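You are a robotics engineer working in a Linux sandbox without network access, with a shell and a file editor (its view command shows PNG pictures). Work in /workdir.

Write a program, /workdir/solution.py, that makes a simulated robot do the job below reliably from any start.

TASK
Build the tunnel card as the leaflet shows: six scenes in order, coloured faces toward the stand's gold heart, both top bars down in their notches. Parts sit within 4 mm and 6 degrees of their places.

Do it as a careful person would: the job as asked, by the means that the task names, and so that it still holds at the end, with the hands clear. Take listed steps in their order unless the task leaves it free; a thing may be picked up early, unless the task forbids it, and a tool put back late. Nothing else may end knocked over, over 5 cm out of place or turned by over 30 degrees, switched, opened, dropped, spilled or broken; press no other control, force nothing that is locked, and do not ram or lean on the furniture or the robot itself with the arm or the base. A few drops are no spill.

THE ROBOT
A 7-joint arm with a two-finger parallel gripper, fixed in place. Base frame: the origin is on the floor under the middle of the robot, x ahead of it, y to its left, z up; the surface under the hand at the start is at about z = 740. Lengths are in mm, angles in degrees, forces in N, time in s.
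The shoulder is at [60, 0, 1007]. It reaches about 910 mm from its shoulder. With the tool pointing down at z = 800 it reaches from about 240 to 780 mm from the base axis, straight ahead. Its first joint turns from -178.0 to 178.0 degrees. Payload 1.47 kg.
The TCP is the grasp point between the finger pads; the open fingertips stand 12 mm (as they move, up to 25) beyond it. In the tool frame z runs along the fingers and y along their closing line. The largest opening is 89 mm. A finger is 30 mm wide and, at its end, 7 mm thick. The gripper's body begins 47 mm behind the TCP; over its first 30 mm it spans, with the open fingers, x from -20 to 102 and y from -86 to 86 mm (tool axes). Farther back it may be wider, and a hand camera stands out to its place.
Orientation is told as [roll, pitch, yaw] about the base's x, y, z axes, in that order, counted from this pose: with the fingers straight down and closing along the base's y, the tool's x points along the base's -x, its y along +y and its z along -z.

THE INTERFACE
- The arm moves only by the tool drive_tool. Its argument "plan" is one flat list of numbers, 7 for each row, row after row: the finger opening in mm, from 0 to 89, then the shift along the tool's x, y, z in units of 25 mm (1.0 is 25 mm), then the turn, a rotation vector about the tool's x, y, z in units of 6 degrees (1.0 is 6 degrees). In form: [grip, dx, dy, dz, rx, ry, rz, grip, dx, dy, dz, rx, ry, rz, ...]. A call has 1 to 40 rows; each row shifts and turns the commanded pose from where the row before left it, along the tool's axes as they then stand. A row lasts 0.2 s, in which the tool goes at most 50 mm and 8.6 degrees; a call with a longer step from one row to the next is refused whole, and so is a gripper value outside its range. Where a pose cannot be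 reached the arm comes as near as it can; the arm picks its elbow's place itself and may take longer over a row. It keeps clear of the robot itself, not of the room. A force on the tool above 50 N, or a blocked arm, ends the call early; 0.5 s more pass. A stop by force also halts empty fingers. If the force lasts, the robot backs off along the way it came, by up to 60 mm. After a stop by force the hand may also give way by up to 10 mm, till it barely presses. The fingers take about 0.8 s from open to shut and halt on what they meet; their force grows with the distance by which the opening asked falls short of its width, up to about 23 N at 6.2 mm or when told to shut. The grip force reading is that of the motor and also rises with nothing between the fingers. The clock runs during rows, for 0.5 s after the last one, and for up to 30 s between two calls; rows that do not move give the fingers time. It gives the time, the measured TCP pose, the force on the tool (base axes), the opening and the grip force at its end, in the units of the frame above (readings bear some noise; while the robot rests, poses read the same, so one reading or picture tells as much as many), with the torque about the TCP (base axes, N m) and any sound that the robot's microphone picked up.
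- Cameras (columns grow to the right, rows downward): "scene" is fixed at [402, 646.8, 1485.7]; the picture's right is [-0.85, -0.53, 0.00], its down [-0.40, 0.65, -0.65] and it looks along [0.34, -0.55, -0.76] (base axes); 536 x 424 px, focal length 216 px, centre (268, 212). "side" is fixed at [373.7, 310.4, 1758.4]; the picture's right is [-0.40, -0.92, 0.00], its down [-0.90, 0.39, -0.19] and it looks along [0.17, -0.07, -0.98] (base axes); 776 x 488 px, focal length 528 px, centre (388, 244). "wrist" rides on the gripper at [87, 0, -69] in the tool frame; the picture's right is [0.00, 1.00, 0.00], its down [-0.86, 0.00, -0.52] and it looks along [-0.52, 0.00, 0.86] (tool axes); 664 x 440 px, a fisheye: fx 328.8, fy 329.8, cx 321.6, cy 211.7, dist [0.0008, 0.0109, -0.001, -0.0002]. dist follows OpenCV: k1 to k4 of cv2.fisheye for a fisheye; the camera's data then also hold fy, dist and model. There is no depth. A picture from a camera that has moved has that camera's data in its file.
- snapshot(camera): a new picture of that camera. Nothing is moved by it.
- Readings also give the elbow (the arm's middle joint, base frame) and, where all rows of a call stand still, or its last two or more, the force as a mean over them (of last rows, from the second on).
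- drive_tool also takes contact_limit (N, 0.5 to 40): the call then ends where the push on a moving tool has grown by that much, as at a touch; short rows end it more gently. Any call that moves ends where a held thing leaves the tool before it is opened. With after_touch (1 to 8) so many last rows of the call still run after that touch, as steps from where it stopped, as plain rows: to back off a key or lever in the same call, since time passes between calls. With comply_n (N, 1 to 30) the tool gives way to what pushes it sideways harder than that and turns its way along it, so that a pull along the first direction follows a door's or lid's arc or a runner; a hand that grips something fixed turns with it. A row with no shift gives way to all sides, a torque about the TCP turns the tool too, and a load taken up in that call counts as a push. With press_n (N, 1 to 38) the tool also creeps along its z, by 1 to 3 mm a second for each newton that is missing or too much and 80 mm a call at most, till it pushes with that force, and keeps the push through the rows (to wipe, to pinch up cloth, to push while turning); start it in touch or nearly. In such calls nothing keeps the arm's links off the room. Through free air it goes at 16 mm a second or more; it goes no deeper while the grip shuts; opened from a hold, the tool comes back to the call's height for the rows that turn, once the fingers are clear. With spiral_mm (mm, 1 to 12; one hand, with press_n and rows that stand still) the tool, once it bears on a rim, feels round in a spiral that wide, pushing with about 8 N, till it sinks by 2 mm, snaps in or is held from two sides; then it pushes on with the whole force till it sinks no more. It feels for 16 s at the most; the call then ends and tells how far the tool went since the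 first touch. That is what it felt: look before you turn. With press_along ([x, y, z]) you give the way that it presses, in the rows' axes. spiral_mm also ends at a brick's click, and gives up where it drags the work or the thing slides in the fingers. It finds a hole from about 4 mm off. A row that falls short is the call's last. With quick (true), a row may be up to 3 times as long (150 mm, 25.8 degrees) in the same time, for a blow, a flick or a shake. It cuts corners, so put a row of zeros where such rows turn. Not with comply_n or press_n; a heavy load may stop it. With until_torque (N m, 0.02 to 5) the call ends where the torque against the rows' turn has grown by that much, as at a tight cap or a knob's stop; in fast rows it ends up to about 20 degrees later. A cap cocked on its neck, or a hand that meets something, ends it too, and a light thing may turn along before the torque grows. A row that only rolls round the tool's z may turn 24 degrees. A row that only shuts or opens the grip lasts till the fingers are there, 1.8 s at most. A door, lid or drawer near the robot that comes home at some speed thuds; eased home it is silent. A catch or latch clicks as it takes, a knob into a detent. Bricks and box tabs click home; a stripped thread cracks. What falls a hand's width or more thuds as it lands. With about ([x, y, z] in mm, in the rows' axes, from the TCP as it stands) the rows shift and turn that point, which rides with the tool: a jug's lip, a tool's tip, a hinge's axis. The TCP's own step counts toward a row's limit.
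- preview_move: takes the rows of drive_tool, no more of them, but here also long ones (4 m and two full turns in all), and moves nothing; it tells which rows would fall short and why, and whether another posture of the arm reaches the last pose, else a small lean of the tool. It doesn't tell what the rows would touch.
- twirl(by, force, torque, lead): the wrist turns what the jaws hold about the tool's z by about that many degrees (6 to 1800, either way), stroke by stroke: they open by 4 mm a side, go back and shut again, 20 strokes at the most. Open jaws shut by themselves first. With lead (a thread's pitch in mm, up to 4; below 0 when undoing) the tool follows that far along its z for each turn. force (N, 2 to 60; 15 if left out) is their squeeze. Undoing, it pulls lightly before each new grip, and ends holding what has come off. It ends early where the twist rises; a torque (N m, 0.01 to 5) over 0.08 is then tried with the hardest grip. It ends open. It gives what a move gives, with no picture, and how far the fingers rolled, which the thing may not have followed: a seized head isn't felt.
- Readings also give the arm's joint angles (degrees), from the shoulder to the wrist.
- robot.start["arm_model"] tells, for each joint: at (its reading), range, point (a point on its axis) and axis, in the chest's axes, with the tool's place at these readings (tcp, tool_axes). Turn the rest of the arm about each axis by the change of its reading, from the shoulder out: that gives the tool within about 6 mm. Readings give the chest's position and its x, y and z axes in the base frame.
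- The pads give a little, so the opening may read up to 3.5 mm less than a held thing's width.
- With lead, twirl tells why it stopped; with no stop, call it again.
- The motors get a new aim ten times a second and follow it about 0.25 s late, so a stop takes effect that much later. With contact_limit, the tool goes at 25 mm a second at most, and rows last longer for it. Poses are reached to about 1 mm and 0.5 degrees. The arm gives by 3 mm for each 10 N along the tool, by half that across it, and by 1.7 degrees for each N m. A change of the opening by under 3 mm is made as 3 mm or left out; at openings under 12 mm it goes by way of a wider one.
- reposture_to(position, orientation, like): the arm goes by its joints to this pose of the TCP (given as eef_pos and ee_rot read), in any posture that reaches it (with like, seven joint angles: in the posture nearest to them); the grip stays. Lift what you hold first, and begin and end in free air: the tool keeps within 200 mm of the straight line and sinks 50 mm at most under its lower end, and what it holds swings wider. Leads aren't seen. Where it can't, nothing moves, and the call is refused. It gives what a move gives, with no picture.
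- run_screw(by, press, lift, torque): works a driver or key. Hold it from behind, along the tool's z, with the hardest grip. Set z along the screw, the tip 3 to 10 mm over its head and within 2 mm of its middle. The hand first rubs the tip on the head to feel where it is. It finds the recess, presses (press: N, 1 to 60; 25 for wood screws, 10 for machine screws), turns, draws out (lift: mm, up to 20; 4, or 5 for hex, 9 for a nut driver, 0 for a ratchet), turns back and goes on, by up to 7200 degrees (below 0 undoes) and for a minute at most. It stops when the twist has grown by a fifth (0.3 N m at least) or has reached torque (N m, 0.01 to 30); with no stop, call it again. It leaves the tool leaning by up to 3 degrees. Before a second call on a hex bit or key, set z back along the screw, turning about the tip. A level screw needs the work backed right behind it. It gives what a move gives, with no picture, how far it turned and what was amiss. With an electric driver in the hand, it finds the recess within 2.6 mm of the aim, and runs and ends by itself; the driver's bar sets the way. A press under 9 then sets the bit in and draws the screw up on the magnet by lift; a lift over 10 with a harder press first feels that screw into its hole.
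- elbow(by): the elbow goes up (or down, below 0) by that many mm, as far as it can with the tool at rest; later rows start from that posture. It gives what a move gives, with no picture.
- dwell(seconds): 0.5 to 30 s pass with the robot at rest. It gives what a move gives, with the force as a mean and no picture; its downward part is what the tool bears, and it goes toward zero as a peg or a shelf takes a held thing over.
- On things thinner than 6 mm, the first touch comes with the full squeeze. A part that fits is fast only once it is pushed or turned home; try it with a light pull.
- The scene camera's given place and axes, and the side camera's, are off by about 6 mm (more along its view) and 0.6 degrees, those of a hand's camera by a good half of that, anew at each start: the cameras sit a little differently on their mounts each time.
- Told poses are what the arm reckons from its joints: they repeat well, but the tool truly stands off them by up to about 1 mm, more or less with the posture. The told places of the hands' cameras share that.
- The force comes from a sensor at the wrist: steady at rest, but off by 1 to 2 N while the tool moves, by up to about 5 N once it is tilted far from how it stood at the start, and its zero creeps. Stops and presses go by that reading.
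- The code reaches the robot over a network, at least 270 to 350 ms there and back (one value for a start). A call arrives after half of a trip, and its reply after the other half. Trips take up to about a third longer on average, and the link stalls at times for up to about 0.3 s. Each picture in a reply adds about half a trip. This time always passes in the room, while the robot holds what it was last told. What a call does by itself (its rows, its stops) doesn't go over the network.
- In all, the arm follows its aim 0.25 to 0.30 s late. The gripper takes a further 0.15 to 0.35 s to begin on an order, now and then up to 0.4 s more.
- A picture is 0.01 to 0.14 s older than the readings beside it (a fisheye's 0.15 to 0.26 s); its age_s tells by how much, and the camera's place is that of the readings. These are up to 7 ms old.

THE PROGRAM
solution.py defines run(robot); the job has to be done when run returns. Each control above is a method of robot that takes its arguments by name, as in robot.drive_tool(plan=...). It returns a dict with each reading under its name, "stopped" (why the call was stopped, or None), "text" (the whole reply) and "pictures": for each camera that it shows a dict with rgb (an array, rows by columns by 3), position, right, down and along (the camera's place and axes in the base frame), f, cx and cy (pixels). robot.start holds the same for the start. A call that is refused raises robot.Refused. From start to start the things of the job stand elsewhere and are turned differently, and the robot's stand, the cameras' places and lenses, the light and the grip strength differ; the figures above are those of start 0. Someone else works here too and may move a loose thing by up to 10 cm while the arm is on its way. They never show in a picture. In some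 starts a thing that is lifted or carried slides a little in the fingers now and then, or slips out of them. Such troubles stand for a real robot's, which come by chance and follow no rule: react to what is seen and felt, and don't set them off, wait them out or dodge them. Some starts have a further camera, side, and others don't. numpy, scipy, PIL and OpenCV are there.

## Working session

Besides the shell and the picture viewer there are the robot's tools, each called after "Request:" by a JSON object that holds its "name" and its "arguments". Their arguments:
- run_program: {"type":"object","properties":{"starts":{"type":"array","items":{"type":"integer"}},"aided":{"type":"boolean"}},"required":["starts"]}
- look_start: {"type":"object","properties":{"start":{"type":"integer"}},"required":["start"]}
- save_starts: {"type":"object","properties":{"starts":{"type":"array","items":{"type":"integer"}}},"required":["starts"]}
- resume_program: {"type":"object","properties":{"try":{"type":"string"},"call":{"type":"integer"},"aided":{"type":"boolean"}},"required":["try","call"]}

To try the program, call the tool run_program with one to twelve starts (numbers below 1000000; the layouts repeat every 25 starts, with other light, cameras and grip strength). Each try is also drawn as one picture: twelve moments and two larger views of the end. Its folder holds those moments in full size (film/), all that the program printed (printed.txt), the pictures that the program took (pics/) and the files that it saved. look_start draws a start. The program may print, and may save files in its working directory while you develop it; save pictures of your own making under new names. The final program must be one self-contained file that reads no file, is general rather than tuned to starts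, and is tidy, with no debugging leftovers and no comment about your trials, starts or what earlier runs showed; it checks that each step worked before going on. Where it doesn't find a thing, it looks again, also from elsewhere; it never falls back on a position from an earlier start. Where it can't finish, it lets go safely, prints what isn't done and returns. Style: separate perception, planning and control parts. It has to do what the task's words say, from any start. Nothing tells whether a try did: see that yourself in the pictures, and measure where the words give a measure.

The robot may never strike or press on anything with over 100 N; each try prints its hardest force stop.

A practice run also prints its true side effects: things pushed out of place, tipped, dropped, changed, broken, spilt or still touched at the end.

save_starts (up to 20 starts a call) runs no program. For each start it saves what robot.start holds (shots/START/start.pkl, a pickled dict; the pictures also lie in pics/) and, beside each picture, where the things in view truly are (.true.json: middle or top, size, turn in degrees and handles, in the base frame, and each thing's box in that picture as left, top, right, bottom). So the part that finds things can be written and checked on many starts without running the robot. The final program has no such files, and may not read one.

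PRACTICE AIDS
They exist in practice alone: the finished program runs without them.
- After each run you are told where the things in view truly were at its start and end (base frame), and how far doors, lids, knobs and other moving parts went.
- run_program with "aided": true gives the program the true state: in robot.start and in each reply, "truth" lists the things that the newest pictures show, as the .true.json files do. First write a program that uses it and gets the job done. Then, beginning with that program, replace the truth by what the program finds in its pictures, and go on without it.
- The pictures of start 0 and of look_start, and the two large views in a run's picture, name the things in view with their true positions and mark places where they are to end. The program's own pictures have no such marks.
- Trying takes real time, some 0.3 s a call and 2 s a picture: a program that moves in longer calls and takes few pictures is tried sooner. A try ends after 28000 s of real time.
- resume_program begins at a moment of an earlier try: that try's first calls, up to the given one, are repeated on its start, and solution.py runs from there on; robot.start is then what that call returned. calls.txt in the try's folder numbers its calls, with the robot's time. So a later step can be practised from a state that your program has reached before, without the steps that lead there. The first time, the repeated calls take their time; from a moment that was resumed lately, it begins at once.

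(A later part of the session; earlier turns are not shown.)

```bash
cd /workdir && sed -n 420,860p solution.py
```

```text
def pixels_of(mask):
    return np.argwhere(mask)[:, ::-1].astype(float)


def opened(mask, size):
    return cv2.morphologyEx(mask.astype(np.uint8), cv2.MORPH_OPEN, np.ones((size, size), np.uint8)) > 0


# ---- Fine poses, from the outlines of known shapes


def find_steps(picture, colours, pixels, normals, reach, against=None):
    """Finds where the colours end along each normal. Gives the places, which count, and where the colours lack."""
    offsets = np.arange(-reach - 4, reach + 4.1, 0.5)
    lines = pixels[:, None] + offsets[:, None] * normals[:, None]
    own = sample(picture.mask(*colours), lines)
    other = 1 - own if against is None else sample(picture.mask(*against), lines)
    inside, outside = (own[:, 2:-14] + own[:, 4:-12]) / 2, (other[:, 12:-4] + other[:, 14:-2]) / 2
    if colours == WOOD:
        # Pale wood also ends where darker wood or shade begins.
        brightness = sample(picture.brightness, lines)
        outside = np.maximum(outside, (brightness[:, 3:-13] - brightness[:, 13:-3]).clip(0, 0.4) / 0.4)
    rows = np.arange(len(pixels))
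    best = (inside + outside - 0.02 * np.abs(offsets[8:-8])).argmax(1)
    across = normals[:, None, ::-1] * (1, -1)
    profile = np.mean([sample(picture.rgb, lines + side * across) for side in (-1, 0, 1)], axis=0)
    window = profile[rows[:, None], best[:, None] + np.arange(1, 16)]
    contrast = window[:, -1] - window[:, 0]
    blend = ((window - window[:, :1]) * contrast[:, None]).sum(2) / ((contrast ** 2).sum(1)[:, None] + 1e-6)
    place = offsets[best + 8] + 3.5 - 0.5 * (blend.clip(-0.2, 1.2).sum(1) - 0.5)
    found = (inside[rows, best] > 0.7) & (outside[rows, best] > 0.45) & (norm(contrast, axis=1) > 14)
    lacking = own[:, len(offsets) // 2 - 7:len(offsets) // 2 - 2].max(1) < 0.3
    return pixels + place[:, None] * normals, found, lacking


def find_edges(picture, body, pose, screens, reach):
    """Looks for a body's outline near where this pose puts it."""
    eye = carry(inv(pose), picture.eye)
    points, along = body.edges
    outward = unit(np.cross(along, points - eye))
    one_side, other_side = (body.shape.crossed(eye, points + side * outward, beyond=True) for side in (0.3, -0.3))
    outward[one_side] *= -1
    keep = (one_side != other_side) & ~body.shape.crossed(eye, points + 2.5 * outward, beyond=True)
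    keep &= body.shape.crossed(eye, points - 2.5 * outward, beyond=True)
    keep &= picture.sees(carry(pose, points), screens)
    if not keep.any():
        return Edges(picture, np.zeros((0, 3)), np.zeros((0, 2)), np.zeros((0, 2)), 0)
    points = points[keep]
    pixels, ahead, out = (picture.project(carry(pose, points + 0.5 * way)) for way in (0, along[keep], outward[keep]))
    normals = unit(ahead - pixels)[:, ::-1] * (1, -1)
    normals *= np.sign(((out - pixels) * normals).sum(1, keepdims=True))
    against = None if isinstance(body, Plate) else ("grey",) if "teal" in body.colours else ("teal",)
    places, found, lacking = find_steps(picture, body.colours_from(eye), pixels, normals, reach, against)
    return Edges(picture, points[found], places[found], normals[found], int(lacking.sum()))


def edge_errors(edges, pose, camera=None):
    return ((edges.picture.project(carry(pose, edges.points), camera) - edges.pixels) * edges.normals).sum(1)


def refine(body, guess, pictures, screens, spread, pivot=(0, 0, 0)):
    """Fits a body's outline to the pictures; spread tells how far each freedom may be from the guess."""
    def pose(scaled):
        return guess @ shift(*pivot) @ motion(scaled * spread) @ inv(shift(*pivot))

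    def errors(scaled):
        return np.concatenate([[]] + [edge_errors(edges, pose(scaled)) for edges in found])

    state = np.zeros(6)
    for reach, scale in ((12, 3.0), (6, 1.0), (2.5, 0.6), (1.5, 0.6)):
        found = [find_edges(picture, body, pose(state), screens, reach) for picture in pictures]
        result = least_squares(lambda scaled: np.r_[errors(scaled), scaled], state, loss="soft_l1", f_scale=scale)
        state = result.x
    slope = result.jac[:-6] / spread
    doubt = np.sqrt(np.diag(inv(slope.T @ slope + np.diag(1 / np.square(spread)))))
    return Fit(pose(state), int((np.abs(errors(state)) < 1.3).sum()), sum(edges.missed for edges in found), doubt)


def is_sound(fit, hits=25, misses=0.15, doubt=1.0):
    return fit is not None and fit.hits >= hits and fit.misses <= misses * fit.hits and fit.doubt[:3].max() < doubt


def calibrate(scene, pictures):
    """Fits the board, the stand and the hand camera's mount together, and gives the mount."""
    board, stand = scene.board.pose, scene.stand.pose
    spread = np.array([20, 20, 5, 20, 20, 5, 5, 4, 4, 6, 0.4, 0.4, 0.4])

    def unpack(scaled):
        v = scaled * spread
        on_board = board @ motion([v[0], v[1], v[6], 0, 0, v[2]])
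        return {scene.board: on_board, scene.fixtures: on_board,
                scene.stand: stand @ motion([v[3], v[4], v[6], 0, 0, v[5]])}, motion(v[7:])

    def errors(scaled):
        poses, mount = unpack(scaled)
        return np.concatenate([edge_errors(edges, poses[body], edges.picture.told @ mount)
                               * (1.0 if body is scene.stand else 0.5) for body, edges in found] + [scaled])

    state = np.zeros(len(spread))
    for reach, scale in ((14, 3.0), (7, 1.0), (3, 0.5), (1.5, 0.5)):
        found = [(body, find_edges(picture, body, pose, scene.things([body]), reach))
                 for picture in pictures for body, pose in unpack(state)[0].items()]
        state = least_squares(errors, state, loss="soft_l1", f_scale=scale).x
        poses, mount = unpack(state)
        for picture in pictures:
            picture.pose = picture.told @ mount
    scene.set_board(poses[scene.board])
    scene.set_stand(poses[scene.stand])
    return mount


# ---- Rough poses, from coloured areas


def teal_area(pictures):
    """By how much the largest teal area on the table misses the board's size, and its pose."""
    cell, span = 5.0, 1300.0
    grid = np.zeros((int(2 * span / cell),) * 2, np.uint8)
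    for picture in pictures:
        points = picture.on_level(pixels_of(opened(picture.mask("teal"), 3)), TABLE_HEIGHT + BOARD_THICKNESS)
        cells = ((points[norm(points[:, :2], axis=1) < span - cell, :2] + span) / cell).astype(int)
        grid[cells[:, 1], cells[:, 0]] = 1
    grid = opened(cv2.morphologyEx(grid, cv2.MORPH_CLOSE, np.ones((3, 3), np.uint8)), 3)
    count, labels, stats, _ = cv2.connectedComponentsWithStats(grid.astype(np.uint8))
    if count < 2 or stats[1:, cv2.CC_STAT_AREA].max() * cell ** 2 < 20000:
        return np.inf, None
    area = pixels_of(labels == 1 + stats[1:, cv2.CC_STAT_AREA].argmax())
    centre, size, heading = cv2.minAreaRect(((area + 0.5) * cell - span).astype(np.float32))
    pose = shift(*centre, TABLE_HEIGHT + BOARD_THICKNESS) @ turn(z=heading + (90 if size[0] > size[1] else 0))
    return np.abs(np.sort(size) - 2 * BOARD_HALF).max(), pose if pose[:2, 0] @ pose[:2, 3] > 0 else pose @ turn(z=180)


def find_board(pictures):
    """The teal area of one picture or of all, whichever has most nearly the board's size."""
    return min((teal_area(group) for group in [pictures] + [[one] for one in pictures]), key=lambda area: area[0])


Clue = namedtuple("Clue", "picture rays distances")
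STRIDE = 3


def gather_clue(picture, body, scene):
    """The rays that only this body explains, and each pixel's distance from them and from where the body may be."""
    def thinned(mask):
        return mask[::STRIDE, ::STRIDE]

    def covered_by(shape, margin):
        return shape.crossed(picture.eye, picture.eye + rays, margin, beyond=True).reshape(grey.shape)

    grey, timber, walnut = (thinned(picture.mask(colour)) for colour in ("grey", "timber", "walnut"))
    bright = thinned(picture.brightness)
    pixels = pixels_of(np.ones_like(grey)) * STRIDE
    rays, board = picture.rays(pixels), scene.board.pose
    blind = covered_by(picture.hand, 3) | ~picture.holds(pixels, 2).reshape(grey.shape)
    others = [part for part in scene.parts if part is not body and part.pose is not None]
    cards = covered_by(Boxes.joined(part.boxes for part in others if part.is_card), 3)
    wood = covered_by(Boxes.joined([scene.fixtures.boxes] + [part.boxes for part in others if not part.is_card]), 2.5)
    on_board = covered_by(scene.board.boxes, -3)
    near_board = covered_by(Boxes.spanning((TABLE_FRONT + 4, 185, -520, 520, -9, -8)).placed(board), 0)
    if body is scene.stand:
        own, possible = walnut & near_board & ~wood, ~thinned(picture.mask("teal"))
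    else:
        stand = covered_by(scene.stand.boxes, 2.5)
        if body.is_card:
            face, label = thinned(picture.mask(*body.colours)), covered_by(BOARD_LABEL.placed(board), 0)
            own = face | grey & on_board & ~(cards | wood | label) & (~stand | (bright > 0))
            possible = face | grey | cards | wood | stand
        else:
            own, possible = timber & near_board & ~wood & (~stand | (bright > -0.2)), timber | cards | walnut & ~stand
    distances = [cv2.distanceTransform((~mask).astype(np.uint8), cv2.DIST_L2, 3).clip(0, 200) * STRIDE
                 for mask in (own & ~blind, possible | blind)]
    return Clue(picture, rays[opened(own & ~blind, 2).ravel()], distances)


def densest_spot(clues, scene):
    """The place above the board that most of the clues' rays pass; None if there are too few."""
    grid = np.mgrid[-220:220:15, -520:520:15, 5:140:30].reshape(3, -1).T
    spots, votes = carry(scene.board.pose, grid), np.zeros(len(grid))
    for clue in clues:
        rays, ways = clue.rays[::1 + len(clue.rays) // 300], spots - clue.picture.eye
        off = (ways ** 2).sum(1)[:, None] - (ways @ rays.T) ** 2
        votes += np.sqrt(np.exp(-off / (2 * 45.0 ** 2)).sum(1) * len(clue.rays) / max(len(rays), 1))
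    return spots[votes.argmax()] if votes.max() > 6 else None


def mismatch(body, clues, poses, floor, mistrust):
    """For many poses at once: how badly the body covers its rays and keeps to where it may be.

    The mistrust weighs those of its points that may be where the pose has them, but are not seen there.
    """
    def penalty(distance):
        return (distance / (distance + 5) + np.minimum(distance, 80) / 250).mean(1)

    ends = np.vstack([body.shape.centre - body.shape.half, body.shape.centre + body.shape.half])
    middle, half = (ends.min(0) + ends.max(0)) / 2, np.ptp(ends, axis=0) / 2
    axes, places = poses[:, :3, :3], poses[:, :3, 3]
    points = body.solid_points() @ axes.transpose(0, 2, 1) + places[:, None]
    total = np.maximum(floor - points[..., 2].min(1), 0) / 20
    for picture, rays, distances in clues:
        if len(rays) > 10:
            ways = rays[::1 + len(rays) // 120] @ axes
            eye = (picture.eye - places)[:, None] @ axes - middle
            i, j = [1, 2, 0], [2, 0, 1]
            a, b = ways[..., i], ways[..., j]
            apart = np.abs(eye[..., i] * b - eye[..., j] * a) - half[i] * np.abs(b) - half[j] * np.abs(a)
            total += penalty(np.maximum((apart / (np.hypot(a, b) + 1e-9)).max(2), 0)) * min(len(rays) / 150, 1)
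        pixels, scale = picture.project(points) / STRIDE, norm(points - picture.eye, axis=2) / picture.focal[0]
        from_own, from_possible = (sample(image, pixels) * scale for image in distances)
        from_own = np.where(picture.holds(pixels * STRIDE, 3), from_own, np.inf).clip(0, 30)
        total += penalty(from_possible) + mistrust * penalty(from_own)
    return total


def search_pose(body, clues, spot, scene, mistrust):
    """The best pose near a spot, by a random search that narrows down; the stand stays flat on the board."""
    random = np.random.default_rng(0)
    free = np.ones(6) if isinstance(body, Plate) else np.array([1.0, 1, 0, 0, 0, 1])

    def jittered(poses, distance, angle):
        steps = random.normal(size=(len(poses), 6)) * free * random.uniform(0.2, 1.3, (len(poses), 1))
        moved = poses.copy()
        moved[:, :3, :3] = Rotation.from_rotvec(steps[:, 3:] * angle, degrees=True).as_matrix() @ poses[:, :3, :3]
        moved[:, :3, 3] += steps[:, :3] * distance
        return moved

    floor = scene.level - BOARD_THICKNESS - 2
    seed = frame(np.r_[spot[:2], spot[2] if free.all() else scene.level])
    poses = jittered(np.tile(seed, (1500, 1, 1)), 30, 150)
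    costs = mismatch(body, clues, poses, floor, mistrust)
    for size, count in zip(np.geomspace(20, 0.7, 36), np.geomspace(150, 4, 36).astype(int)):
        best = costs.argsort()[:count]
        brood = 450 // count
        family = jittered(np.repeat(poses[best], brood, axis=0), size, size)
        family[::brood] = poses[best]
        costs = mismatch(body, clues, family, floor, mistrust)
        chosen = costs.reshape(count, brood).argmin(1) + np.arange(count) * brood
        poses, costs = family[chosen], costs[chosen]
    return poses[costs.argmin()]


# ---- The things of the job

FLAT_SPREAD = np.array([4, 4, 0.01, 0.001, 0.001, 2.0])
STANDING_SPREAD = np.array([6, 0.5, 4, 3, 2, 0.2])
SEATED_SPREAD = np.array([3, 5, 3, 3, 2, 2.0])
FREE_SPREAD = np.array([6, 6, 6, 5, 5, 5.0])
HELD_SPREAD = np.array([1, 4, 0, 0, 0, 1.0])
HELD_BAR_SPREAD = np.array([0.5, 10, 0.3, 0.1, 0.1, 5.0])
SINKING_SPREAD = np.array([0, 100, 0, 0, 0, 0.0])


def update_board(scene, pictures):
    """Follows the board if it has been pushed, by its outline and then by its racks; all on it goes along."""
    guess = found = scene.board.pose
    error, area = find_board(pictures)
    if error < 25 and difference(area, guess)[0] > 20:
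        guess = raised(area, scene.level - area[2, 3])
    for body in (scene.board, scene.board, scene.fixtures, scene.fixtures):
        fit = refine(body, guess, pictures, scene.things([body]), FLAT_SPREAD)
        guess, found = fit.pose, fit.pose if is_sound(fit, hits=40) else found
    distance, angle = difference(found, scene.board.pose)
    if distance > 2 or angle > 0.5:
        push = found @ inv(scene.board.pose)
        for body in [scene.board, scene.fixtures, scene.stand] + scene.parts:
            body.pose = None if body.pose is None else push @ body.pose


def track_stand(scene, pictures, guess):
    riders = [part.shape.placed(guess @ inv(scene.stand.pose) @ part.pose) for part in scene.parts if part.seated]
    screens = scene.things([scene.stand] + [part for part in scene.parts if part.seated]) + Boxes.joined(riders)
    return refine(scene.stand, guess, pictures, screens, FLAT_SPREAD)


def search_stand(scene, pictures):
    """Fits the stand wherever it is now, facing about as before; None if it isn't seen."""
    clues = [gather_clue(picture, scene.stand, scene) for picture in pictures]
    spot = densest_spot(clues, scene)
    if spot is None:
        return None
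    rough = search_pose(scene.stand, clues, spot, scene, mistrust=0.7)
    guesses = [rough @ turn(z=angle) for angle in (0, 90, 180, 270)]
    fits = [track_stand(scene, pictures, track_stand(scene, pictures, guess).pose)
            for guess in guesses if guess[:3, 0] @ scene.stand.pose[:3, 0] > 0]
    return max(fits, key=lambda fit: fit.hits - fit.misses)


def update_stand(scene, pictures):
    """Brings the stand's pose up to date, and tells whether the pictures bear it out."""
    fit = track_stand(scene, pictures, scene.stand.pose)
    if difference(fit.pose, scene.stand.pose)[0] > 2:
        fit = track_stand(scene, pictures, fit.pose)
    if not is_sound(fit) and fit.misses > 8:
        fit = search_stand(scene, pictures)
    if is_sound(fit, hits=40, doubt=0.4):
        scene.set_stand(fit.pose)
    return is_sound(fit, hits=15, doubt=1.5) and difference(fit.pose, scene.stand.pose)[0] < 2.5


def shows_heart(scene, pictures, pose):
    """Whether the gold heart is where this pose of the stand puts it."""
    points = carry(pose, HEART + np.mgrid[0:1, -2:3, -2:3].reshape(3, -1).T)
    gold, seen = sum((picture.share(picture.mask("yellow"), points, scene.things([scene.stand]))
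                      for picture in pictures if carry(inv(pose), picture.eye)[0] < HEART[0] - 40), np.zeros(2))
    return gold > 0.3 * max(seen, 10)


def identify_cards(scene, pictures):
    """Tells by colour which card stands in which slot; a card that isn't seen there is left without a pose."""
    model, slots = scene.cards[0], scene.slots()
    strip = model.solid_points()
    strip = strip[strip[:, 1] > model.half[1] - 12]
    shares = np.zeros((len(scene.cards), len(slots)))
    for (i, card), (j, slot) in product(enumerate(scene.cards), enumerate(slots)):
        screens = Boxes.joined(model.shape.placed(other) for other in slots if other is not slot)
        hits, seen = sum(picture.share(picture.mask(*card.colours), carry(slot, strip), screens)
                         for picture in pictures)
        shares[i, j] = hits / max(seen, 5)
    for i, j in zip(*linear_sum_assignment(-shares)):
        scene.cards[i].pose = slots[j] if shares[i, j] > 0.25 else None


def fit_standing(scene, part, pictures):
    """Fits a plate that stands on its lower edge near its expected pose."""
    spread = SEATED_SPREAD if part.seated else STANDING_SPREAD
    return refine(part, part.pose, pictures, scene.things([part]), spread, pivot=(0, -part.half[1], 0))


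def misplaced(scene, pictures):
    """The parts that the pictures show not to be where they are believed to be."""
    fits = {part: refine(part, part.pose, pictures, scene.things([part]), SEATED_SPREAD)
            for part in scene.parts if part.pose is not None and pictures}
    return [part for part, fit in fits.items()
            if fit.misses > 20 + 0.5 * fit.hits or difference(fit.pose, part.pose)[0] > 14]


def find_roughly(scene, part, pictures):
    return densest_spot([gather_clue(picture, part, scene) for picture in pictures], scene)


def fit_anyhow(scene, part, pictures):
    """Fits a plate that may lie or lean in any way; None if it isn't seen."""
    clues = [gather_clue(picture, part, scene) for picture in pictures]
    spot = densest_spot(clues, scene)
    if spot is None:
        return None
    fits = []
    for mistrust in (0.7, 0.0, 1.5):
        fits.append(fit_near(scene, part, pictures, search_pose(part, clues, spot, scene, mistrust)))
        if is_sound(fits[-1], hits=60, misses=0.05):
            return fits[-1]
    return max(fits, key=lambda fit: fit.hits - fit.misses)


def fit_near(scene, part, pictures, pose):
    """Fits a plate near a rough pose, which may have it turned over or upside down."""
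    screens = scene.things([part])
    if part.is_card and face_evidence(part, pose, pictures, screens) < 0:
        pose = pose @ turn(y=180)
    pose = refine(part, pose, pictures, screens, FREE_SPREAD).pose
    pose = max((pose, pose @ turn(z=180)), key=lambda way: notch_evidence(part, way, pictures, screens))
    fit = refine(part, pose, pictures, screens, FREE_SPREAD)
    flat = laid_flat(scene, part, fit.pose)
    if flat is not None:
        lying = refine(part, flat, pictures, screens, FLAT_SPREAD)
        if lying.hits > 0.8 * fit.hits and part.shape.placed(lying.pose).gap(screens) > -1.5:
            return lying
    return fit


def laid_flat(scene, part, pose):
    """The pose lying flat on the board, the rails or the table that is close to this one; None if there is none."""
    normal = pose[:3, 2] * np.sign(pose[2, 2])
    heights = scene.level + part.half[2] + np.array([0, RAIL_HEIGHT, -BOARD_THICKNESS])
    height = heights[np.abs(heights - pose[2, 3]).argmin()]
    if angle_between(normal, Z) > (3 if part.is_card else 12) or abs(height - pose[2, 3]) > 3:
        return None
    levelling = turn(*unit(np.cross(normal, Z)) * angle_between(normal, Z))
    return shift(*pose[:2, 3], height) @ levelling @ frame(axes=pose[:3, :3])


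def face_evidence(card, pose, pictures, screens):
    """Positive if the pictures show the coloured face on the side where this pose has it."""
    points, evidence = carry(pose, card.solid_points()), 0.0
    for picture in pictures:
        coloured, grey = (picture.share(picture.mask(*colours), points, screens)[0]
                          for colours in (card.colours, ("grey",)))
        evidence += (coloured - grey) * unit(carry(inv(pose), picture.eye))[2]
    return evidence


def notch_evidence(part, pose, pictures, screens):
    """Positive if the pictures show gaps where this pose has the notches."""
    evidence = 0.0
    for picture in pictures:
        gaps, left, right = (carry(pose, part.notch_points() + (step, 0, 0)) for step in (0, -11, 11))
        seen = picture.sees(gaps, screens) & picture.sees(left, screens) & picture.sees(right, screens)
        gaps, left, right = (np.log(sample(picture.rgb, picture.project(points)) + 8) for points in (gaps, left, right))
        contrast = np.minimum(norm(gaps - left, axis=1), norm(gaps - right, axis=1)).clip(0, 0.4)
        evidence += (contrast[seen] - 0.12).sum() * abs(unit(carry(inv(pose), picture.eye))[2])
    return evidence


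def fit_held_bar(picture, bar, pose):
    """The pose of a bar held upright, from how wide it shows; small changes are not told from noise."""
    fit = refine(bar, pose, [picture], Boxes.spanning(), HELD_BAR_SPREAD)
    distance, angle = difference(fit.pose, pose)
    return fit.pose if fit.hits >= 20 and (distance > 6 or angle > 4) else pose


def outer_corner(picture, card, pose):
    """The corner of a held card that stands out farthest from the hand, in the card's frame."""
    corners = np.array(list(product((-1, 1), (-1, 1), (0,)))) * card.half
    return corners[picture.project(carry(pose, corners))[:, 1].argmin()]


def find_held_corner(picture, card, pose):
    """The pixel at which a held card, seen edge-on, ends; None if it isn't seen."""
    column, row = picture.project(carry(pose, outer_corner(picture, card, pose))).round().astype(int)
    band = np.zeros(picture.hue.shape, np.uint8)
    band[:, max(column - 14, 0):column + 15] = picture.mask(*card.colours)[:, max(column - 14, 0):column + 15]
    _, labels = cv2.connectedComponents(band)
    stem = labels[max(row + 45, 0):row + 110]
    if np.count_nonzero(stem) < 60:
        return None
    rim = pixels_of(labels == np.bincount(stem[stem > 0]).argmax())
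    top = rim[:, 1].min()
    tip = np.array([[rim[(rim[:, 1] > top) & (rim[:, 1] < top + 6), 0].mean(), top]])
    place, found, _ = find_steps(picture, card.colours, tip, np.array([[0.0, -1.0]]), 1.5)
    return None if top < 5 else place[0] if found[0] else tip[0]


def fit_held(picture, card, pose, pixel, spread, pivot):
    """The likeliest pose of a held card whose outer corner is seen at this pixel."""
    def moved(scaled):
        return pose @ shift(*pivot) @ motion(scaled * spread) @ inv(shift(*pivot))

    def errors(scaled):
        return np.r_[(picture.project(carry(moved(scaled), corner)) - pixel)[1] / 0.4, scaled]

    corner = outer_corner(picture, card, pose)
    return moved(least_squares(errors, np.zeros(6)).x)
```

```bash
cd /workdir && sed -n 860,1330p solution.py
```

```text
    return moved(least_squares(errors, np.zeros(6)).x)


# ======================================================================================
# Planning
# ======================================================================================

# The tool in the part's frame once it is held, and as the fingers shut; their opening before that,
# and the width between them after.
Grip = namedtuple("Grip", "in_part at_pick opening width depth")

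# How a part is lowered into a place: from which height down to which, how deep the place is,
# and the offsets along and across the part that are tried when it meets the rim.
# A groove's second offset lies beside it, to feel the rim's height in case the card has sunk in the fingers.
Fitting = namedtuple("Fitting", "hover stop depth offsets")
GROOVE = Fitting(44, -6, 30, ((0, 0), (0, 8), (0, 0), (2.5, 0), (-2.5, 0), (0, 1.5), (0, -1.5), (5, 0), (-5, 0)))
NOTCHES = Fitting(42, 10, 19, ((0, 0), (2, 0), (-2, 0), (0, 1.3), (0, -1.3), (0, 0)))
SLOT = Fitting(40, -10, RAIL_HEIGHT, ((0, 0), (0, 1.2), (0, -1.2), (0, 2.4), (0, -2.4), (0, 0)))
SURFACE = Fitting(25, -8, np.inf, ((0, 0),))

Place = namedtuple("Place", "pose fitting")
Transfer = namedtuple("Transfer", "grip pick place")
Drag = namedtuple("Drag", "poses clearance")

FROM_TOP = frame(axes=np.column_stack([X, Z, -Y]))
RELEASE_PLAY = 11.0
STEEPEST_LEAN = 62.0
REGRIP_COST = 45.0


def tool_at(position, heading, lean=(0, 0)):
    """A tool pose with the camera on the heading's side, its back leaning by these angles toward x and y."""
    return shift(*position) @ turn(-lean[1], lean[0]) @ turn(z=heading + 180) @ TOOL_DOWN


def stance(pose):
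    """Position, heading and lean of a tool pose, with the heading that the wrist can turn to."""
    lean = -unit(pose[:2, 2]) * leaning(pose)
    twist = bearing(pose[:3, 0] @ turn(-lean[1], lean[0])[:3, :3]) - bearing(pose[:3, 3])
    return np.r_[pose[:3, 3], bearing(pose[:3, 3]) + (twist + 180) % 360 - 180, lean]


def leaning(pose):
    return angle_between(pose[:3, 2], -Z)


def twisting(pose):
    return abs(stance(pose)[3] - bearing(pose[:3, 3]))


def backed_off(pose, distance):
    return pose @ shift(z=-distance)


def is_upright(pose):
    """Whether a plate in this pose stands on one of its edges."""
    return abs(pose[2, 2]) < 0.15


def straightened(part):
    """The pose that a part takes in upright fingers, if it stands almost upright; else its pose as it is."""
    lean = np.degrees(np.arctan2(part.pose[2, 2], part.pose[2, 1]))
    if abs(lean) > 5 or part.pose[2, 1] < 0.9:
        return part.pose
    return part.pose @ shift(y=-part.half[1]) @ turn(x=lean) @ shift(y=part.half[1])


def pinch(part, edge, along, slant, depth, side, pitch, play):
    """A grip on both faces, entering over an edge; with a pitch, one finger scoops under that edge."""
    thickness, tip = 2 * part.half[2], fingertip(2 * part.half[2])
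    entry = turn(z=90 * edge) @ shift(along, part.half[(edge + 1) % 2]) @ turn(z=slant) @ FROM_TOP
    opening = depth * np.tan(np.radians(abs(pitch))) + thickness / np.cos(np.radians(pitch)) + 2 * play
    at_pick = entry @ shift(z=depth / 2) @ turn(x=pitch) @ shift(z=depth / 2 - tip)
    return Grip(entry @ shift(z=depth - tip) @ turn(z=side), at_pick @ turn(z=side), max(opening, 13), thickness, depth)


def clasp(bar, face, along, roll, side, play):
    """A grip on the long edges of a bar that lies on its face."""
    width, depth = 2 * bar.half[1], 2 * bar.half[2] - 1.2
    entry = shift(along) @ turn(x=face) @ shift(z=depth - bar.half[2])
    back = shift(z=-fingertip(width)) @ turn(z=side)
    return Grip(entry @ back, entry @ turn(x=roll) @ back, width + 2 * play, width, depth)


def grip_options(part, pose):
    """Every grip worth a thought for a part in this pose, as its cost and a function that makes it."""
    depths = (34, 30, 26, 22, 14, 9) if part.is_card else (22, 16, 11)
    for edge, slant, pitch in product(range(4), (0, -15, 15, -30, 30, -37, 37, -45, 45), range(-45, 46, 15)):
        lean = leaning(pose @ pinch(part, edge, 0, slant, 10, 0, pitch, 0).at_pick)
        # An upright part is held by its slot, and would not turn into scooping fingers.
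        if lean > STEEPEST_LEAN or (pitch and is_upright(pose)):
            continue
        length, inward = part.half[edge % 2], np.sin(np.radians(slant))
        for share, depth, side, (play, tight) in product(
                (0, -0.2, 0.2, -0.36, 0.36, -0.6, 0.6, -0.85, 0.85, -1, 1), depths, (0, 180),
                ((9, 0), (5.5, 8)) if pitch == 0 else ((3.5, 0), (2, 8))):
            middle = abs(share * length + 0.7 * depth * inward)
            if middle < length - 4 and (pitch == 0 or depth <= 22):
                cost = depths[0] - depth + 0.8 * abs(pitch) + 0.5 * middle + 0.1 * (abs(slant) + lean) + tight
                yield cost, partial(pinch, part, edge, share * length, slant, depth, side, pitch, play)
    if not part.is_card:
        for face, along, roll, side, (play, tight) in product(
                (0, 180), range(-50, 51, 10), (0, -10, 10), (0, 180), ((7, 0), (3, 8))):
            # Fingers that close on a slope would rise over the bar's lower edge.
            if abs((pose @ turn(x=face + roll))[2, 1]) < 0.2:
                yield 0.15 * abs(along) + 0.5 * abs(roll) + tight, partial(clasp, part, face, along, roll, side, play)


def is_scoop(grip):
    return difference(grip.in_part, grip.at_pick)[1] > 1


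def is_clasp(grip):
    return grip.width == BAR_SIZE[1]


def suits_seat(grip):
    """Whether a grip is deep, square and from the top, so that the part can go straight to its seat."""
    return grip.depth >= 22 and not is_scoop(grip) and grip.in_part[1, 2] < -0.6


class Kinematics:
    """The arm's chain of joints."""

    def __init__(self, start):
        model, chest = start["arm_model"], frame(start["chest position"], np.transpose(start["chest axes"]))
        self.points, self.axes = carry(chest, model["point"]), unit(np.array(model["axis"]) @ chest[:3, :3].T)
        self.angles = np.array(model["at"])
        self.tool = chest @ frame(model["tcp"], np.transpose(model["tool_axes"]))

    def tool_pose(self, angles):
        pose = np.eye(4)
        for point, axis, angle in zip(self.points, self.axes, angles - self.angles):
            pose = pose @ shift(*point) @ turn(*axis * angle) @ shift(*-point)
        return pose @ self.tool

    def elbow_up(self, pose):
        """The joint angles for a tool pose with no twist in the upper arm."""
        def errors(six):
            error = inv(pose) @ self.tool_pose(np.insert(six, 2, 0))
            return np.r_[error[:3, 3], 5 * rotation_vector(error[:3, :3])]

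        side = bearing(pose[:3, 3])
        return np.insert(least_squares(errors, [side, 0, 110, 0, 70, side - stance(pose)[3]]).x, 2, 0)


class Planner:
    """Finds views and routes that are in reach and clear of the scene."""

    def __init__(self, scene, kinematics):
        self.scene = scene
        self.shoulder, elbow, wrist = kinematics.points[[1, 3, 5]]
        self.arm_length = norm(elbow - self.shoulder) + norm(wrist - elbow)
        hand = carry(inv(kinematics.tool), wrist)
        self.hand_length, self.wrist_offset = -hand[2], norm(hand[:2])

    def in_reach(self, *poses):
        for pose in poses:
            way = backed_off(pose, self.hand_length)[:3, 3] - self.shoulder
            stretch = np.hypot(way @ pose[:3, 2], norm(way @ pose[:3, :2]) - self.wrist_offset)
            if stretch > self.arm_length - 5 or norm(way[:2]) < 230 or twisting(pose) > 160:
                return False
        return True

    def above_all(self, pose, load, gap):
        """The pose, raised as far as needed for the load to pass over everything."""
        return raised(pose, max(0, self.scene.things().heights()[1] + gap - load.placed(pose).heights()[0]))

    def route(self, start, goal, load):
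        """Poses from above the start to above the goal, with as much headroom as the reach allows."""
        level = [tool_at(v[:3], v[3], v[4:]) for v in np.linspace(stance(start), stance(goal), 6)]
        for gap in (30, 22, 15):
            poses = [self.above_all(pose, load, gap) for pose in level]
            if self.in_reach(*poses):
                break
        return poses

    def viewpoint(self, spot, heading, lean, distance, load):
        """A pose that points the hand at a spot, leaning as asked or as the reach requires; None if there is none."""
        inward, obstacles = unit((self.shoulder - spot)[:2]), self.scene.obstacles()
        for extra, farther in product(sorted(range(-42, 49, 6), key=abs), (0, 30, 60)):
            pose = backed_off(tool_at(spot, heading, lean + extra * inward), distance + farther)
            way_in = interpolate(self.above_all(pose, load, 15), pose, 40, 90)
            if self.in_reach(self.above_all(pose, load, 15), pose) \
                    and min(load.placed(step).gap(obstacles) for step in way_in) >= 15:
                return pose
        return None


def seats(scene, part):
    """Its places in the stand; a bar fits either way round."""
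    seat = scene.stand.pose @ part.seat
    return [Place(seat, GROOVE)] if part.is_card else [Place(seat @ turn(y=way), NOTCHES) for way in (0, 180)]


def regrips_needed(pose):
    """How often a plate in this pose has to be put down and taken anew before it can go to its seat."""
    return round(angle_between(pose[:3, 1], Z) / 90) if abs(pose[2, 2]) < 0.2 else 2.5


def rests(scene, part, clasped):
    """Free places to put a part down, in order to take it anew."""
    board = scene.board.pose
    if part.is_card:
        places = [Place(board @ shift(x, y, part.half[(quarters + 1) % 2]) @ turn(z=way) @ FACING_FRONT
                        @ turn(z=90 * quarters), SLOT)
                  for quarters, way, x, y in product(range(4), (0, 180), RACK_SLOTS, RACKS)]
    elif clasped:
        places = [Place(board @ shift(RACK_SLOTS[1], y, RAIL_HEIGHT + part.half[2]) @ turn(z=90) @ turn(y=way), SURFACE)
                  for way, y in product((0, 180), RACKS)]
    else:
        # A bar held upside down is put down aslant, so that it comes to lie on its face.
        upsets = (np.eye(4), turn(z=180) @ turn(x=35), turn(z=180) @ turn(x=-35))
        places = [Place(part.standing(board @ shift(-90, y) @ turn(z=way)) @ upset, SURFACE)
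                  for upset, way, y in product(upsets, (0, 180), (-290, -225, 225, 290))]
    others = scene.things([part, scene.fixtures])
    return [place for place in places if part.shape.placed(place.pose).gap(others) > 12]


class TransferPlanner:
    """Finds grips and places that bring one part into its seat, or nearer to that."""

    def __init__(self, planner, part, ignoring=(), away_from=None):
        """With away_from, the part is only to be put out of the way of that other one."""
        self.planner, self.part, scene = planner, part, planner.scene
        self.obstacles = scene.obstacles([part, *ignoring])
        self.seats = seats(scene, part) if away_from is None else []
        self.rests = {clasped: [place for place in rests(scene, part, clasped)
                                if away_from is None or norm((place.pose - away_from.pose)[:2, 3]) > 200]
                      for clasped in (False, True)}

    def can_let_go(self, grip, place, start):
        goal = place.pose @ grip.in_part
        lowest, hand = raised(goal, max(place.fitting.stop, 0)), hand_shape(grip.width + RELEASE_PLAY)
        load = hand + self.part.shape.placed(inv(grip.in_part))
        return (self.planner.in_reach(lowest) and hand.placed(lowest).gap(self.obstacles) > 0
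                and self.planner.in_reach(*self.planner.route(start, goal, load)))

    def best_place(self, grip, start, origin=None):
        """The best place for the part in this grip, as (cost, place); without an origin, only rests count."""
        options = [(0, place) for place in self.seats if origin is not None and suits_seat(grip)]
        for place in self.rests[is_clasp(grip)]:
            regrips = regrips_needed(place.pose)
            cost = REGRIP_COST * (1 + regrips) + (5 if place.pose[:2, 2] @ place.pose[:2, 3] > 1 else 0)
            if origin is not None and regrips >= regrips_needed(origin):
                # Where the part gets no nearer to its seat, it should at least offer other grips.
                distance, angle = difference(place.pose, origin)
                cost += np.inf if distance < 25 else (3 if distance < 150 and angle < 20 else 2) * REGRIP_COST
            options.append((cost, place))
        options = [(cost + 0.02 * norm((place.pose - start)[:2, 3]) + 0.03 * twisting(place.pose @ grip.in_part), place)
                   for cost, place in options if cost < np.inf and leaning(place.pose @ grip.in_part) <= 50]
        return next((option for option in sorted(options, key=lambda option: option[0])
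                     if self.can_let_go(grip, option[1], start)), None)

    def room_to_pick(self, pose, grip):
        """The hand's clearance on its way to a grip and up again; negative if that is barred or out of reach."""
        planner, pick, hand = self.planner, pose @ grip.at_pick, hand_shape(grip.opening)
        before = backed_off(pick, grip.depth + 12)
        if leaning(pick) > STEEPEST_LEAN or (hand + between_fingers(grip.opening)).placed(pick).gap(self.obstacles) < 0:
            return -1
        entry, part = planner.above_all(before, hand, 15), self.part.shape.placed(pose)
        way_in = [pick, backed_off(pick, grip.depth / 2), before] + interpolate(before, entry, 30, 90)
        way_out = interpolate(pick, planner.above_all(pick, hand, 0), 30, 90)
        if not planner.in_reach(pick, before, entry) or any(hand.placed(step).gap(part) < 1.5 for step in way_in):
            return -1
        return min(hand.placed(step).gap(self.obstacles) for step in way_in + way_out)

    def transfers(self, pose):
        """The transfers from this pose, the best first; each is worked out only when it may be the next."""
        queue = [(cost, order, how) for order, (cost, how) in enumerate(grip_options(self.part, pose))]
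        heapq.heapify(queue)
        while queue:
            cost, order, item = heapq.heappop(queue)
            if isinstance(item, Transfer):
                yield item
            elif not isinstance(item, Grip):
                grip = item()
                heapq.heappush(queue, (cost + (0 if suits_seat(grip) else REGRIP_COST), order, grip))
            else:
                pick, room = pose @ item.at_pick, self.room_to_pick(pose, item)
                best = self.best_place(item, pick, pose) if room > 0 else None
                if best is not None:
                    cost += best[0] - (0 if suits_seat(item) else REGRIP_COST)
                    cost += 0.03 * twisting(pick) + 4 * max(0, 4 - room)
                    heapq.heappush(queue, (cost, order, Transfer(item, pick, best[1])))


def unhooking(scene, part):
    """The shifts that free a fallen card whose corner pokes through another card, or the other way round."""
    def room(way):
        moved = part.shape.placed(shift(*way) @ part.pose)
        return sum(min(moved.gap(body.boxes), 3) for body in cards + [scene.fixtures, scene.stand])

    cards, way = [card for card in scene.cards if card is not part and card.pose is not None], np.zeros(3)
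    if part.is_card and any(part.boxes.gap(card.boxes) < -3 for card in cards):
        steps = [5 * unit(np.array(step, float)) for step in product((0, -1, 1), (0, -1, 1), (0, 1))]
        for _ in range(12):
            way = max((way + step for step in steps), key=room)
    return [way] if way.any() else []


def tipping(scene, part, transfer):
    """The shifts that let a scooped card tip up about its far edge, so that this edge drags nothing along."""
    grip, pick, obstacles = transfer.grip, transfer.pick, scene.obstacles([part])
    inward = grip.in_part[:3, 2]
    lever = inward * (np.abs(inward) @ part.half - inward @ grip.in_part[:3, 3] - fingertip(grip.width))
    ways = [(part.pose - pose)[:3, :3] @ lever for pose in interpolate(part.pose, pick @ inv(grip.in_part), 500, 12)]
    is_free = all(hand_shape(grip.opening).placed(shift(*way) @ pick).gap(obstacles) > 0 for way in ways)
    return ways if is_scoop(grip) and part.is_card and ways[0][2] > 0 and is_free else []


def find_blocker(planner, part):
    """A waiting part that keeps the hand from this one; None if no such part is to blame."""
    near = [other for other in planner.scene.parts if other is not part and other.pose is not None
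            and not other.seated and norm((other.pose - part.pose)[:2, 3]) < 250]
    transfer = next(TransferPlanner(planner, part, near).transfers(part.pose), None) if near else None
    if transfer is None:
        return None
    return next((other for other in near if TransferPlanner(planner, part, set(near) - {other})
                 .room_to_pick(part.pose, transfer.grip) <= 0), None)


def sliding_way(planner, part):
    """Shifts that take a fallen part round the things: a card till it juts over an edge, a bar into the open."""
    scene, cell = planner.scene, 15.0
    board = scene.board.pose
    start = carry(inv(board), part.pose[:3, 3])
    on_board = (np.abs(start[:2]) < BOARD_HALF).all()
    lying = shift(*part.pose[:2, 3], scene.level + (4 if on_board else -5)) @ turn(z=bearing(part.pose[:3, 0]))
    others = scene.things([part]) if on_board else scene.things([part]) + scene.board.boxes
    front = (-BOARD_HALF[0] if on_board else TABLE_FRONT) + 10
    limits = BOARD_HALF - 10 if on_board else BOARD_HALF + 200

    def shifted(node):
        return board[:3, :3] @ (max(start[0] + cell * node[0], front) - start[0], cell * node[1], 0)

    def is_goal(node, room):
        if not part.is_card:
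            return room >= 20
        rim = part.pose[:3, 3] + shifted(node) - 50 * board[:3, 0]
        return start[0] + cell * node[0] <= front and room > 2 and planner.in_reach(
            backed_off(tool_at(rim, bearing(rim) + 90, -50 * board[:2, 0]), 60))

    queue, done = [(0.0, [(0, 0)])], set()
    while queue:
        cost, nodes = heapq.heappop(queue)
        node = nodes[-1]
        if node in done:
            continue
        done.add(node)
        room = part.shape.placed(shift(*shifted(node)) @ lying).gap(others)
        if norm(shifted(node)) > 12 and is_goal(node, room):
            return [shifted(node) for node in nodes]
        for step in product((-1, 0, 1), repeat=2):
            ahead = (node[0] + step[0], node[1] + step[1])
            x, y = start[:2] + cell * np.array(ahead)
            if front - cell < x < max(limits[0], start[0] + 1) and abs(y) < max(limits[1], abs(start[1]) + 1):
                toll = 1 + 0.3 * max(0, 8 - room) + 5 * max(0, -1 - room)
                heapq.heappush(queue, (cost + norm(step) * toll, nodes + [ahead]))
    return []


def touch_points(part, way):
    """Where fingertips can slide a fallen part this way: just behind it, or pressed on it. With cost and depth."""
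    w, h, top = part.half * (1, 1, np.sign(part.pose[2, 2]))
    for angle, gap in product((0, -14, 14), (10, 20)):
        back = (-carry(turn(z=angle), unit(way)) @ part.pose[:3, :3])[:2]
        rim = 1 / np.abs(back / (w, h)).max()
        yield carry(part.pose, (*back * (rim + gap), top)), 0.5 * (gap + abs(angle)), 3.0
    for spot in [*product(np.linspace(-0.8, 0.8, 5) * w, (10 - h, h - 10)), (7 - w, 0), (w - 7, 0)]:
        point = carry(part.pose, (*spot, top))
        yield point, 50 + 0.3 * norm(np.cross(point - part.pose[:3, 3], unit(way))), -4.0


def drags(planner, part):
    """Ways to slide a fallen part with the shut fingertips, the best first."""
    def is_free(pose):
        return planner.in_reach(pose) and hand.placed(raised(pose, 1)).gap(obstacles) > 1

    scene, hand, way = planner.scene, hand_shape(0), sliding_way(planner, part)[:16]
    if is_upright(part.pose) or not way:
        return
    obstacles, options = scene.obstacles([part]), []
    tips = [(x, y, fingertip(0)) for x in (-16, 16) for y in (-6.5, 6.5)]
    leans = [(0, 0)] + [size * turn(z=angle)[:2, 0] for size in (20, 35, 48) for angle in range(0, 360, 45)]
    for (point, cost, depth), lean, heading in product(touch_points(part, way[:6][-1]), leans, range(-90, 180, 45)):
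        ends = carry(tool_at((0, 0, 0), heading, lean), tips)
        press = tool_at(point - ends[ends[:, 2] < ends[:, 2].min() + 1.5].mean(0), heading, lean)
        overhang = 20 - BOARD_HALF[0] - carry(inv(scene.board.pose), point + way[-1])[0]
        options.append((cost + norm(lean) + 0.1 * twisting(press) + 10 * max(0, overhang), depth, press))
    for least in (len(way), min(5, len(way)), 2):
        for _, depth, press in sorted(options, key=lambda option: option[0]):
            above = planner.above_all(press, hand, 15)
            clears_part = hand.placed(raised(press, -depth)).gap(part.boxes) > 1.5
            if clears_part and all(map(is_free, interpolate(press, above, 30, 90))):
                poses = list(takewhile(is_free, (shift(*step) @ press for step in way)))
                if len(poses) >= least:
                    yield Drag(poses, part.half[2] / 2 if depth > 0 else -1.0)
# ======================================================================================
# Control
# ======================================================================================

MOST_STEPS, MOST_PUT_BACKS, MOST_DEAD_ENDS = 36, 6, 4        # for one part
SHUT = 0.8                                # fingers that are closer than this hold nothing


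class Setback(Exception):
    """A step did not work, and the scene has to be looked at again."""


class Arm:
    """The arm with its gripper and its hand camera."""

    def __init__(self, robot):
        self.robot, self.kinematics, self.mount = robot, Kinematics(robot.start), np.eye(4)
        self._read(robot.start)
        self.aim, self.opening = self.pose, self.width
        self.tool_in_camera = inv(Picture(robot.start["pictures"]["wrist"]).told) @ self.pose

    def _read(self, reply):
        tilt = Rotation.from_euler("xyz", reply["ee_rot"], degrees=True).as_matrix()
        self.pose = frame(reply["eef_pos"], tilt) @ TOOL_DOWN
        self.width, self.joints = reply["gripper_width"], reply["joint angles"]

    def _rows(self, poses):
        steps = [inv(before) @ pose for before, pose in zip([self.aim] + poses, poses)]
        return [float(value) for step in steps
                for value in (self.opening, *step[:3, 3] / 25, *rotation_vector(step[:3, :3]) / 6)]

    def _path(self, waypoints, step, angle):
        return [pose for start, goal in zip([self.aim, *waypoints], waypoints)
                for pose in interpolate(start, goal, step, angle)]

    def _drive(self, poses, **options):
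        for first in range(0, len(poses), 40):
            rows = poses[first:first + 40]
            reply = self.robot.drive_tool(plan=self._rows(rows), **options)
            self._read(reply)
            self.aim = self.pose if reply["stopped"] else rows[-1]
            if reply["stopped"]:
                return reply["stopped"]
        return None

    def move(self, *waypoints, step=30.0, **options):
        """Goes through the waypoints by steps of this length, and tells why it stopped early, if it did."""
        stop = self._drive(self._path(waypoints, step, min(7.0, step)) + [waypoints[-1]], **options)
        distance, angle = difference(self.pose, self.aim)
        if distance > 6 or angle > 4:
            self.aim = self.pose
            return "the arm fell short"
        # The next move makes up for half of the error: all of it would feed the joints' friction back as noise.
        self.aim = halfway(self.aim, self.pose)
        return stop

    def reaches(self, *waypoints):
        return "would fall short" not in self.robot.preview_move(plan=self._rows(self._path(waypoints, 500, 90)))

    def settle(self, goal):
        """Creeps up on a pose close by."""
        for _ in range(4):
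            distance, angle = difference(self.pose, goal)
            if (distance < 0.7 and angle < 0.35) or self.move(goal, step=5):
                break

    def set_opening(self, opening):
        if opening != self.opening:
            self.opening = opening
            self._drive([self.aim])

    def rest(self, seconds):
        self._read(self.robot.dwell(seconds=seconds))
```

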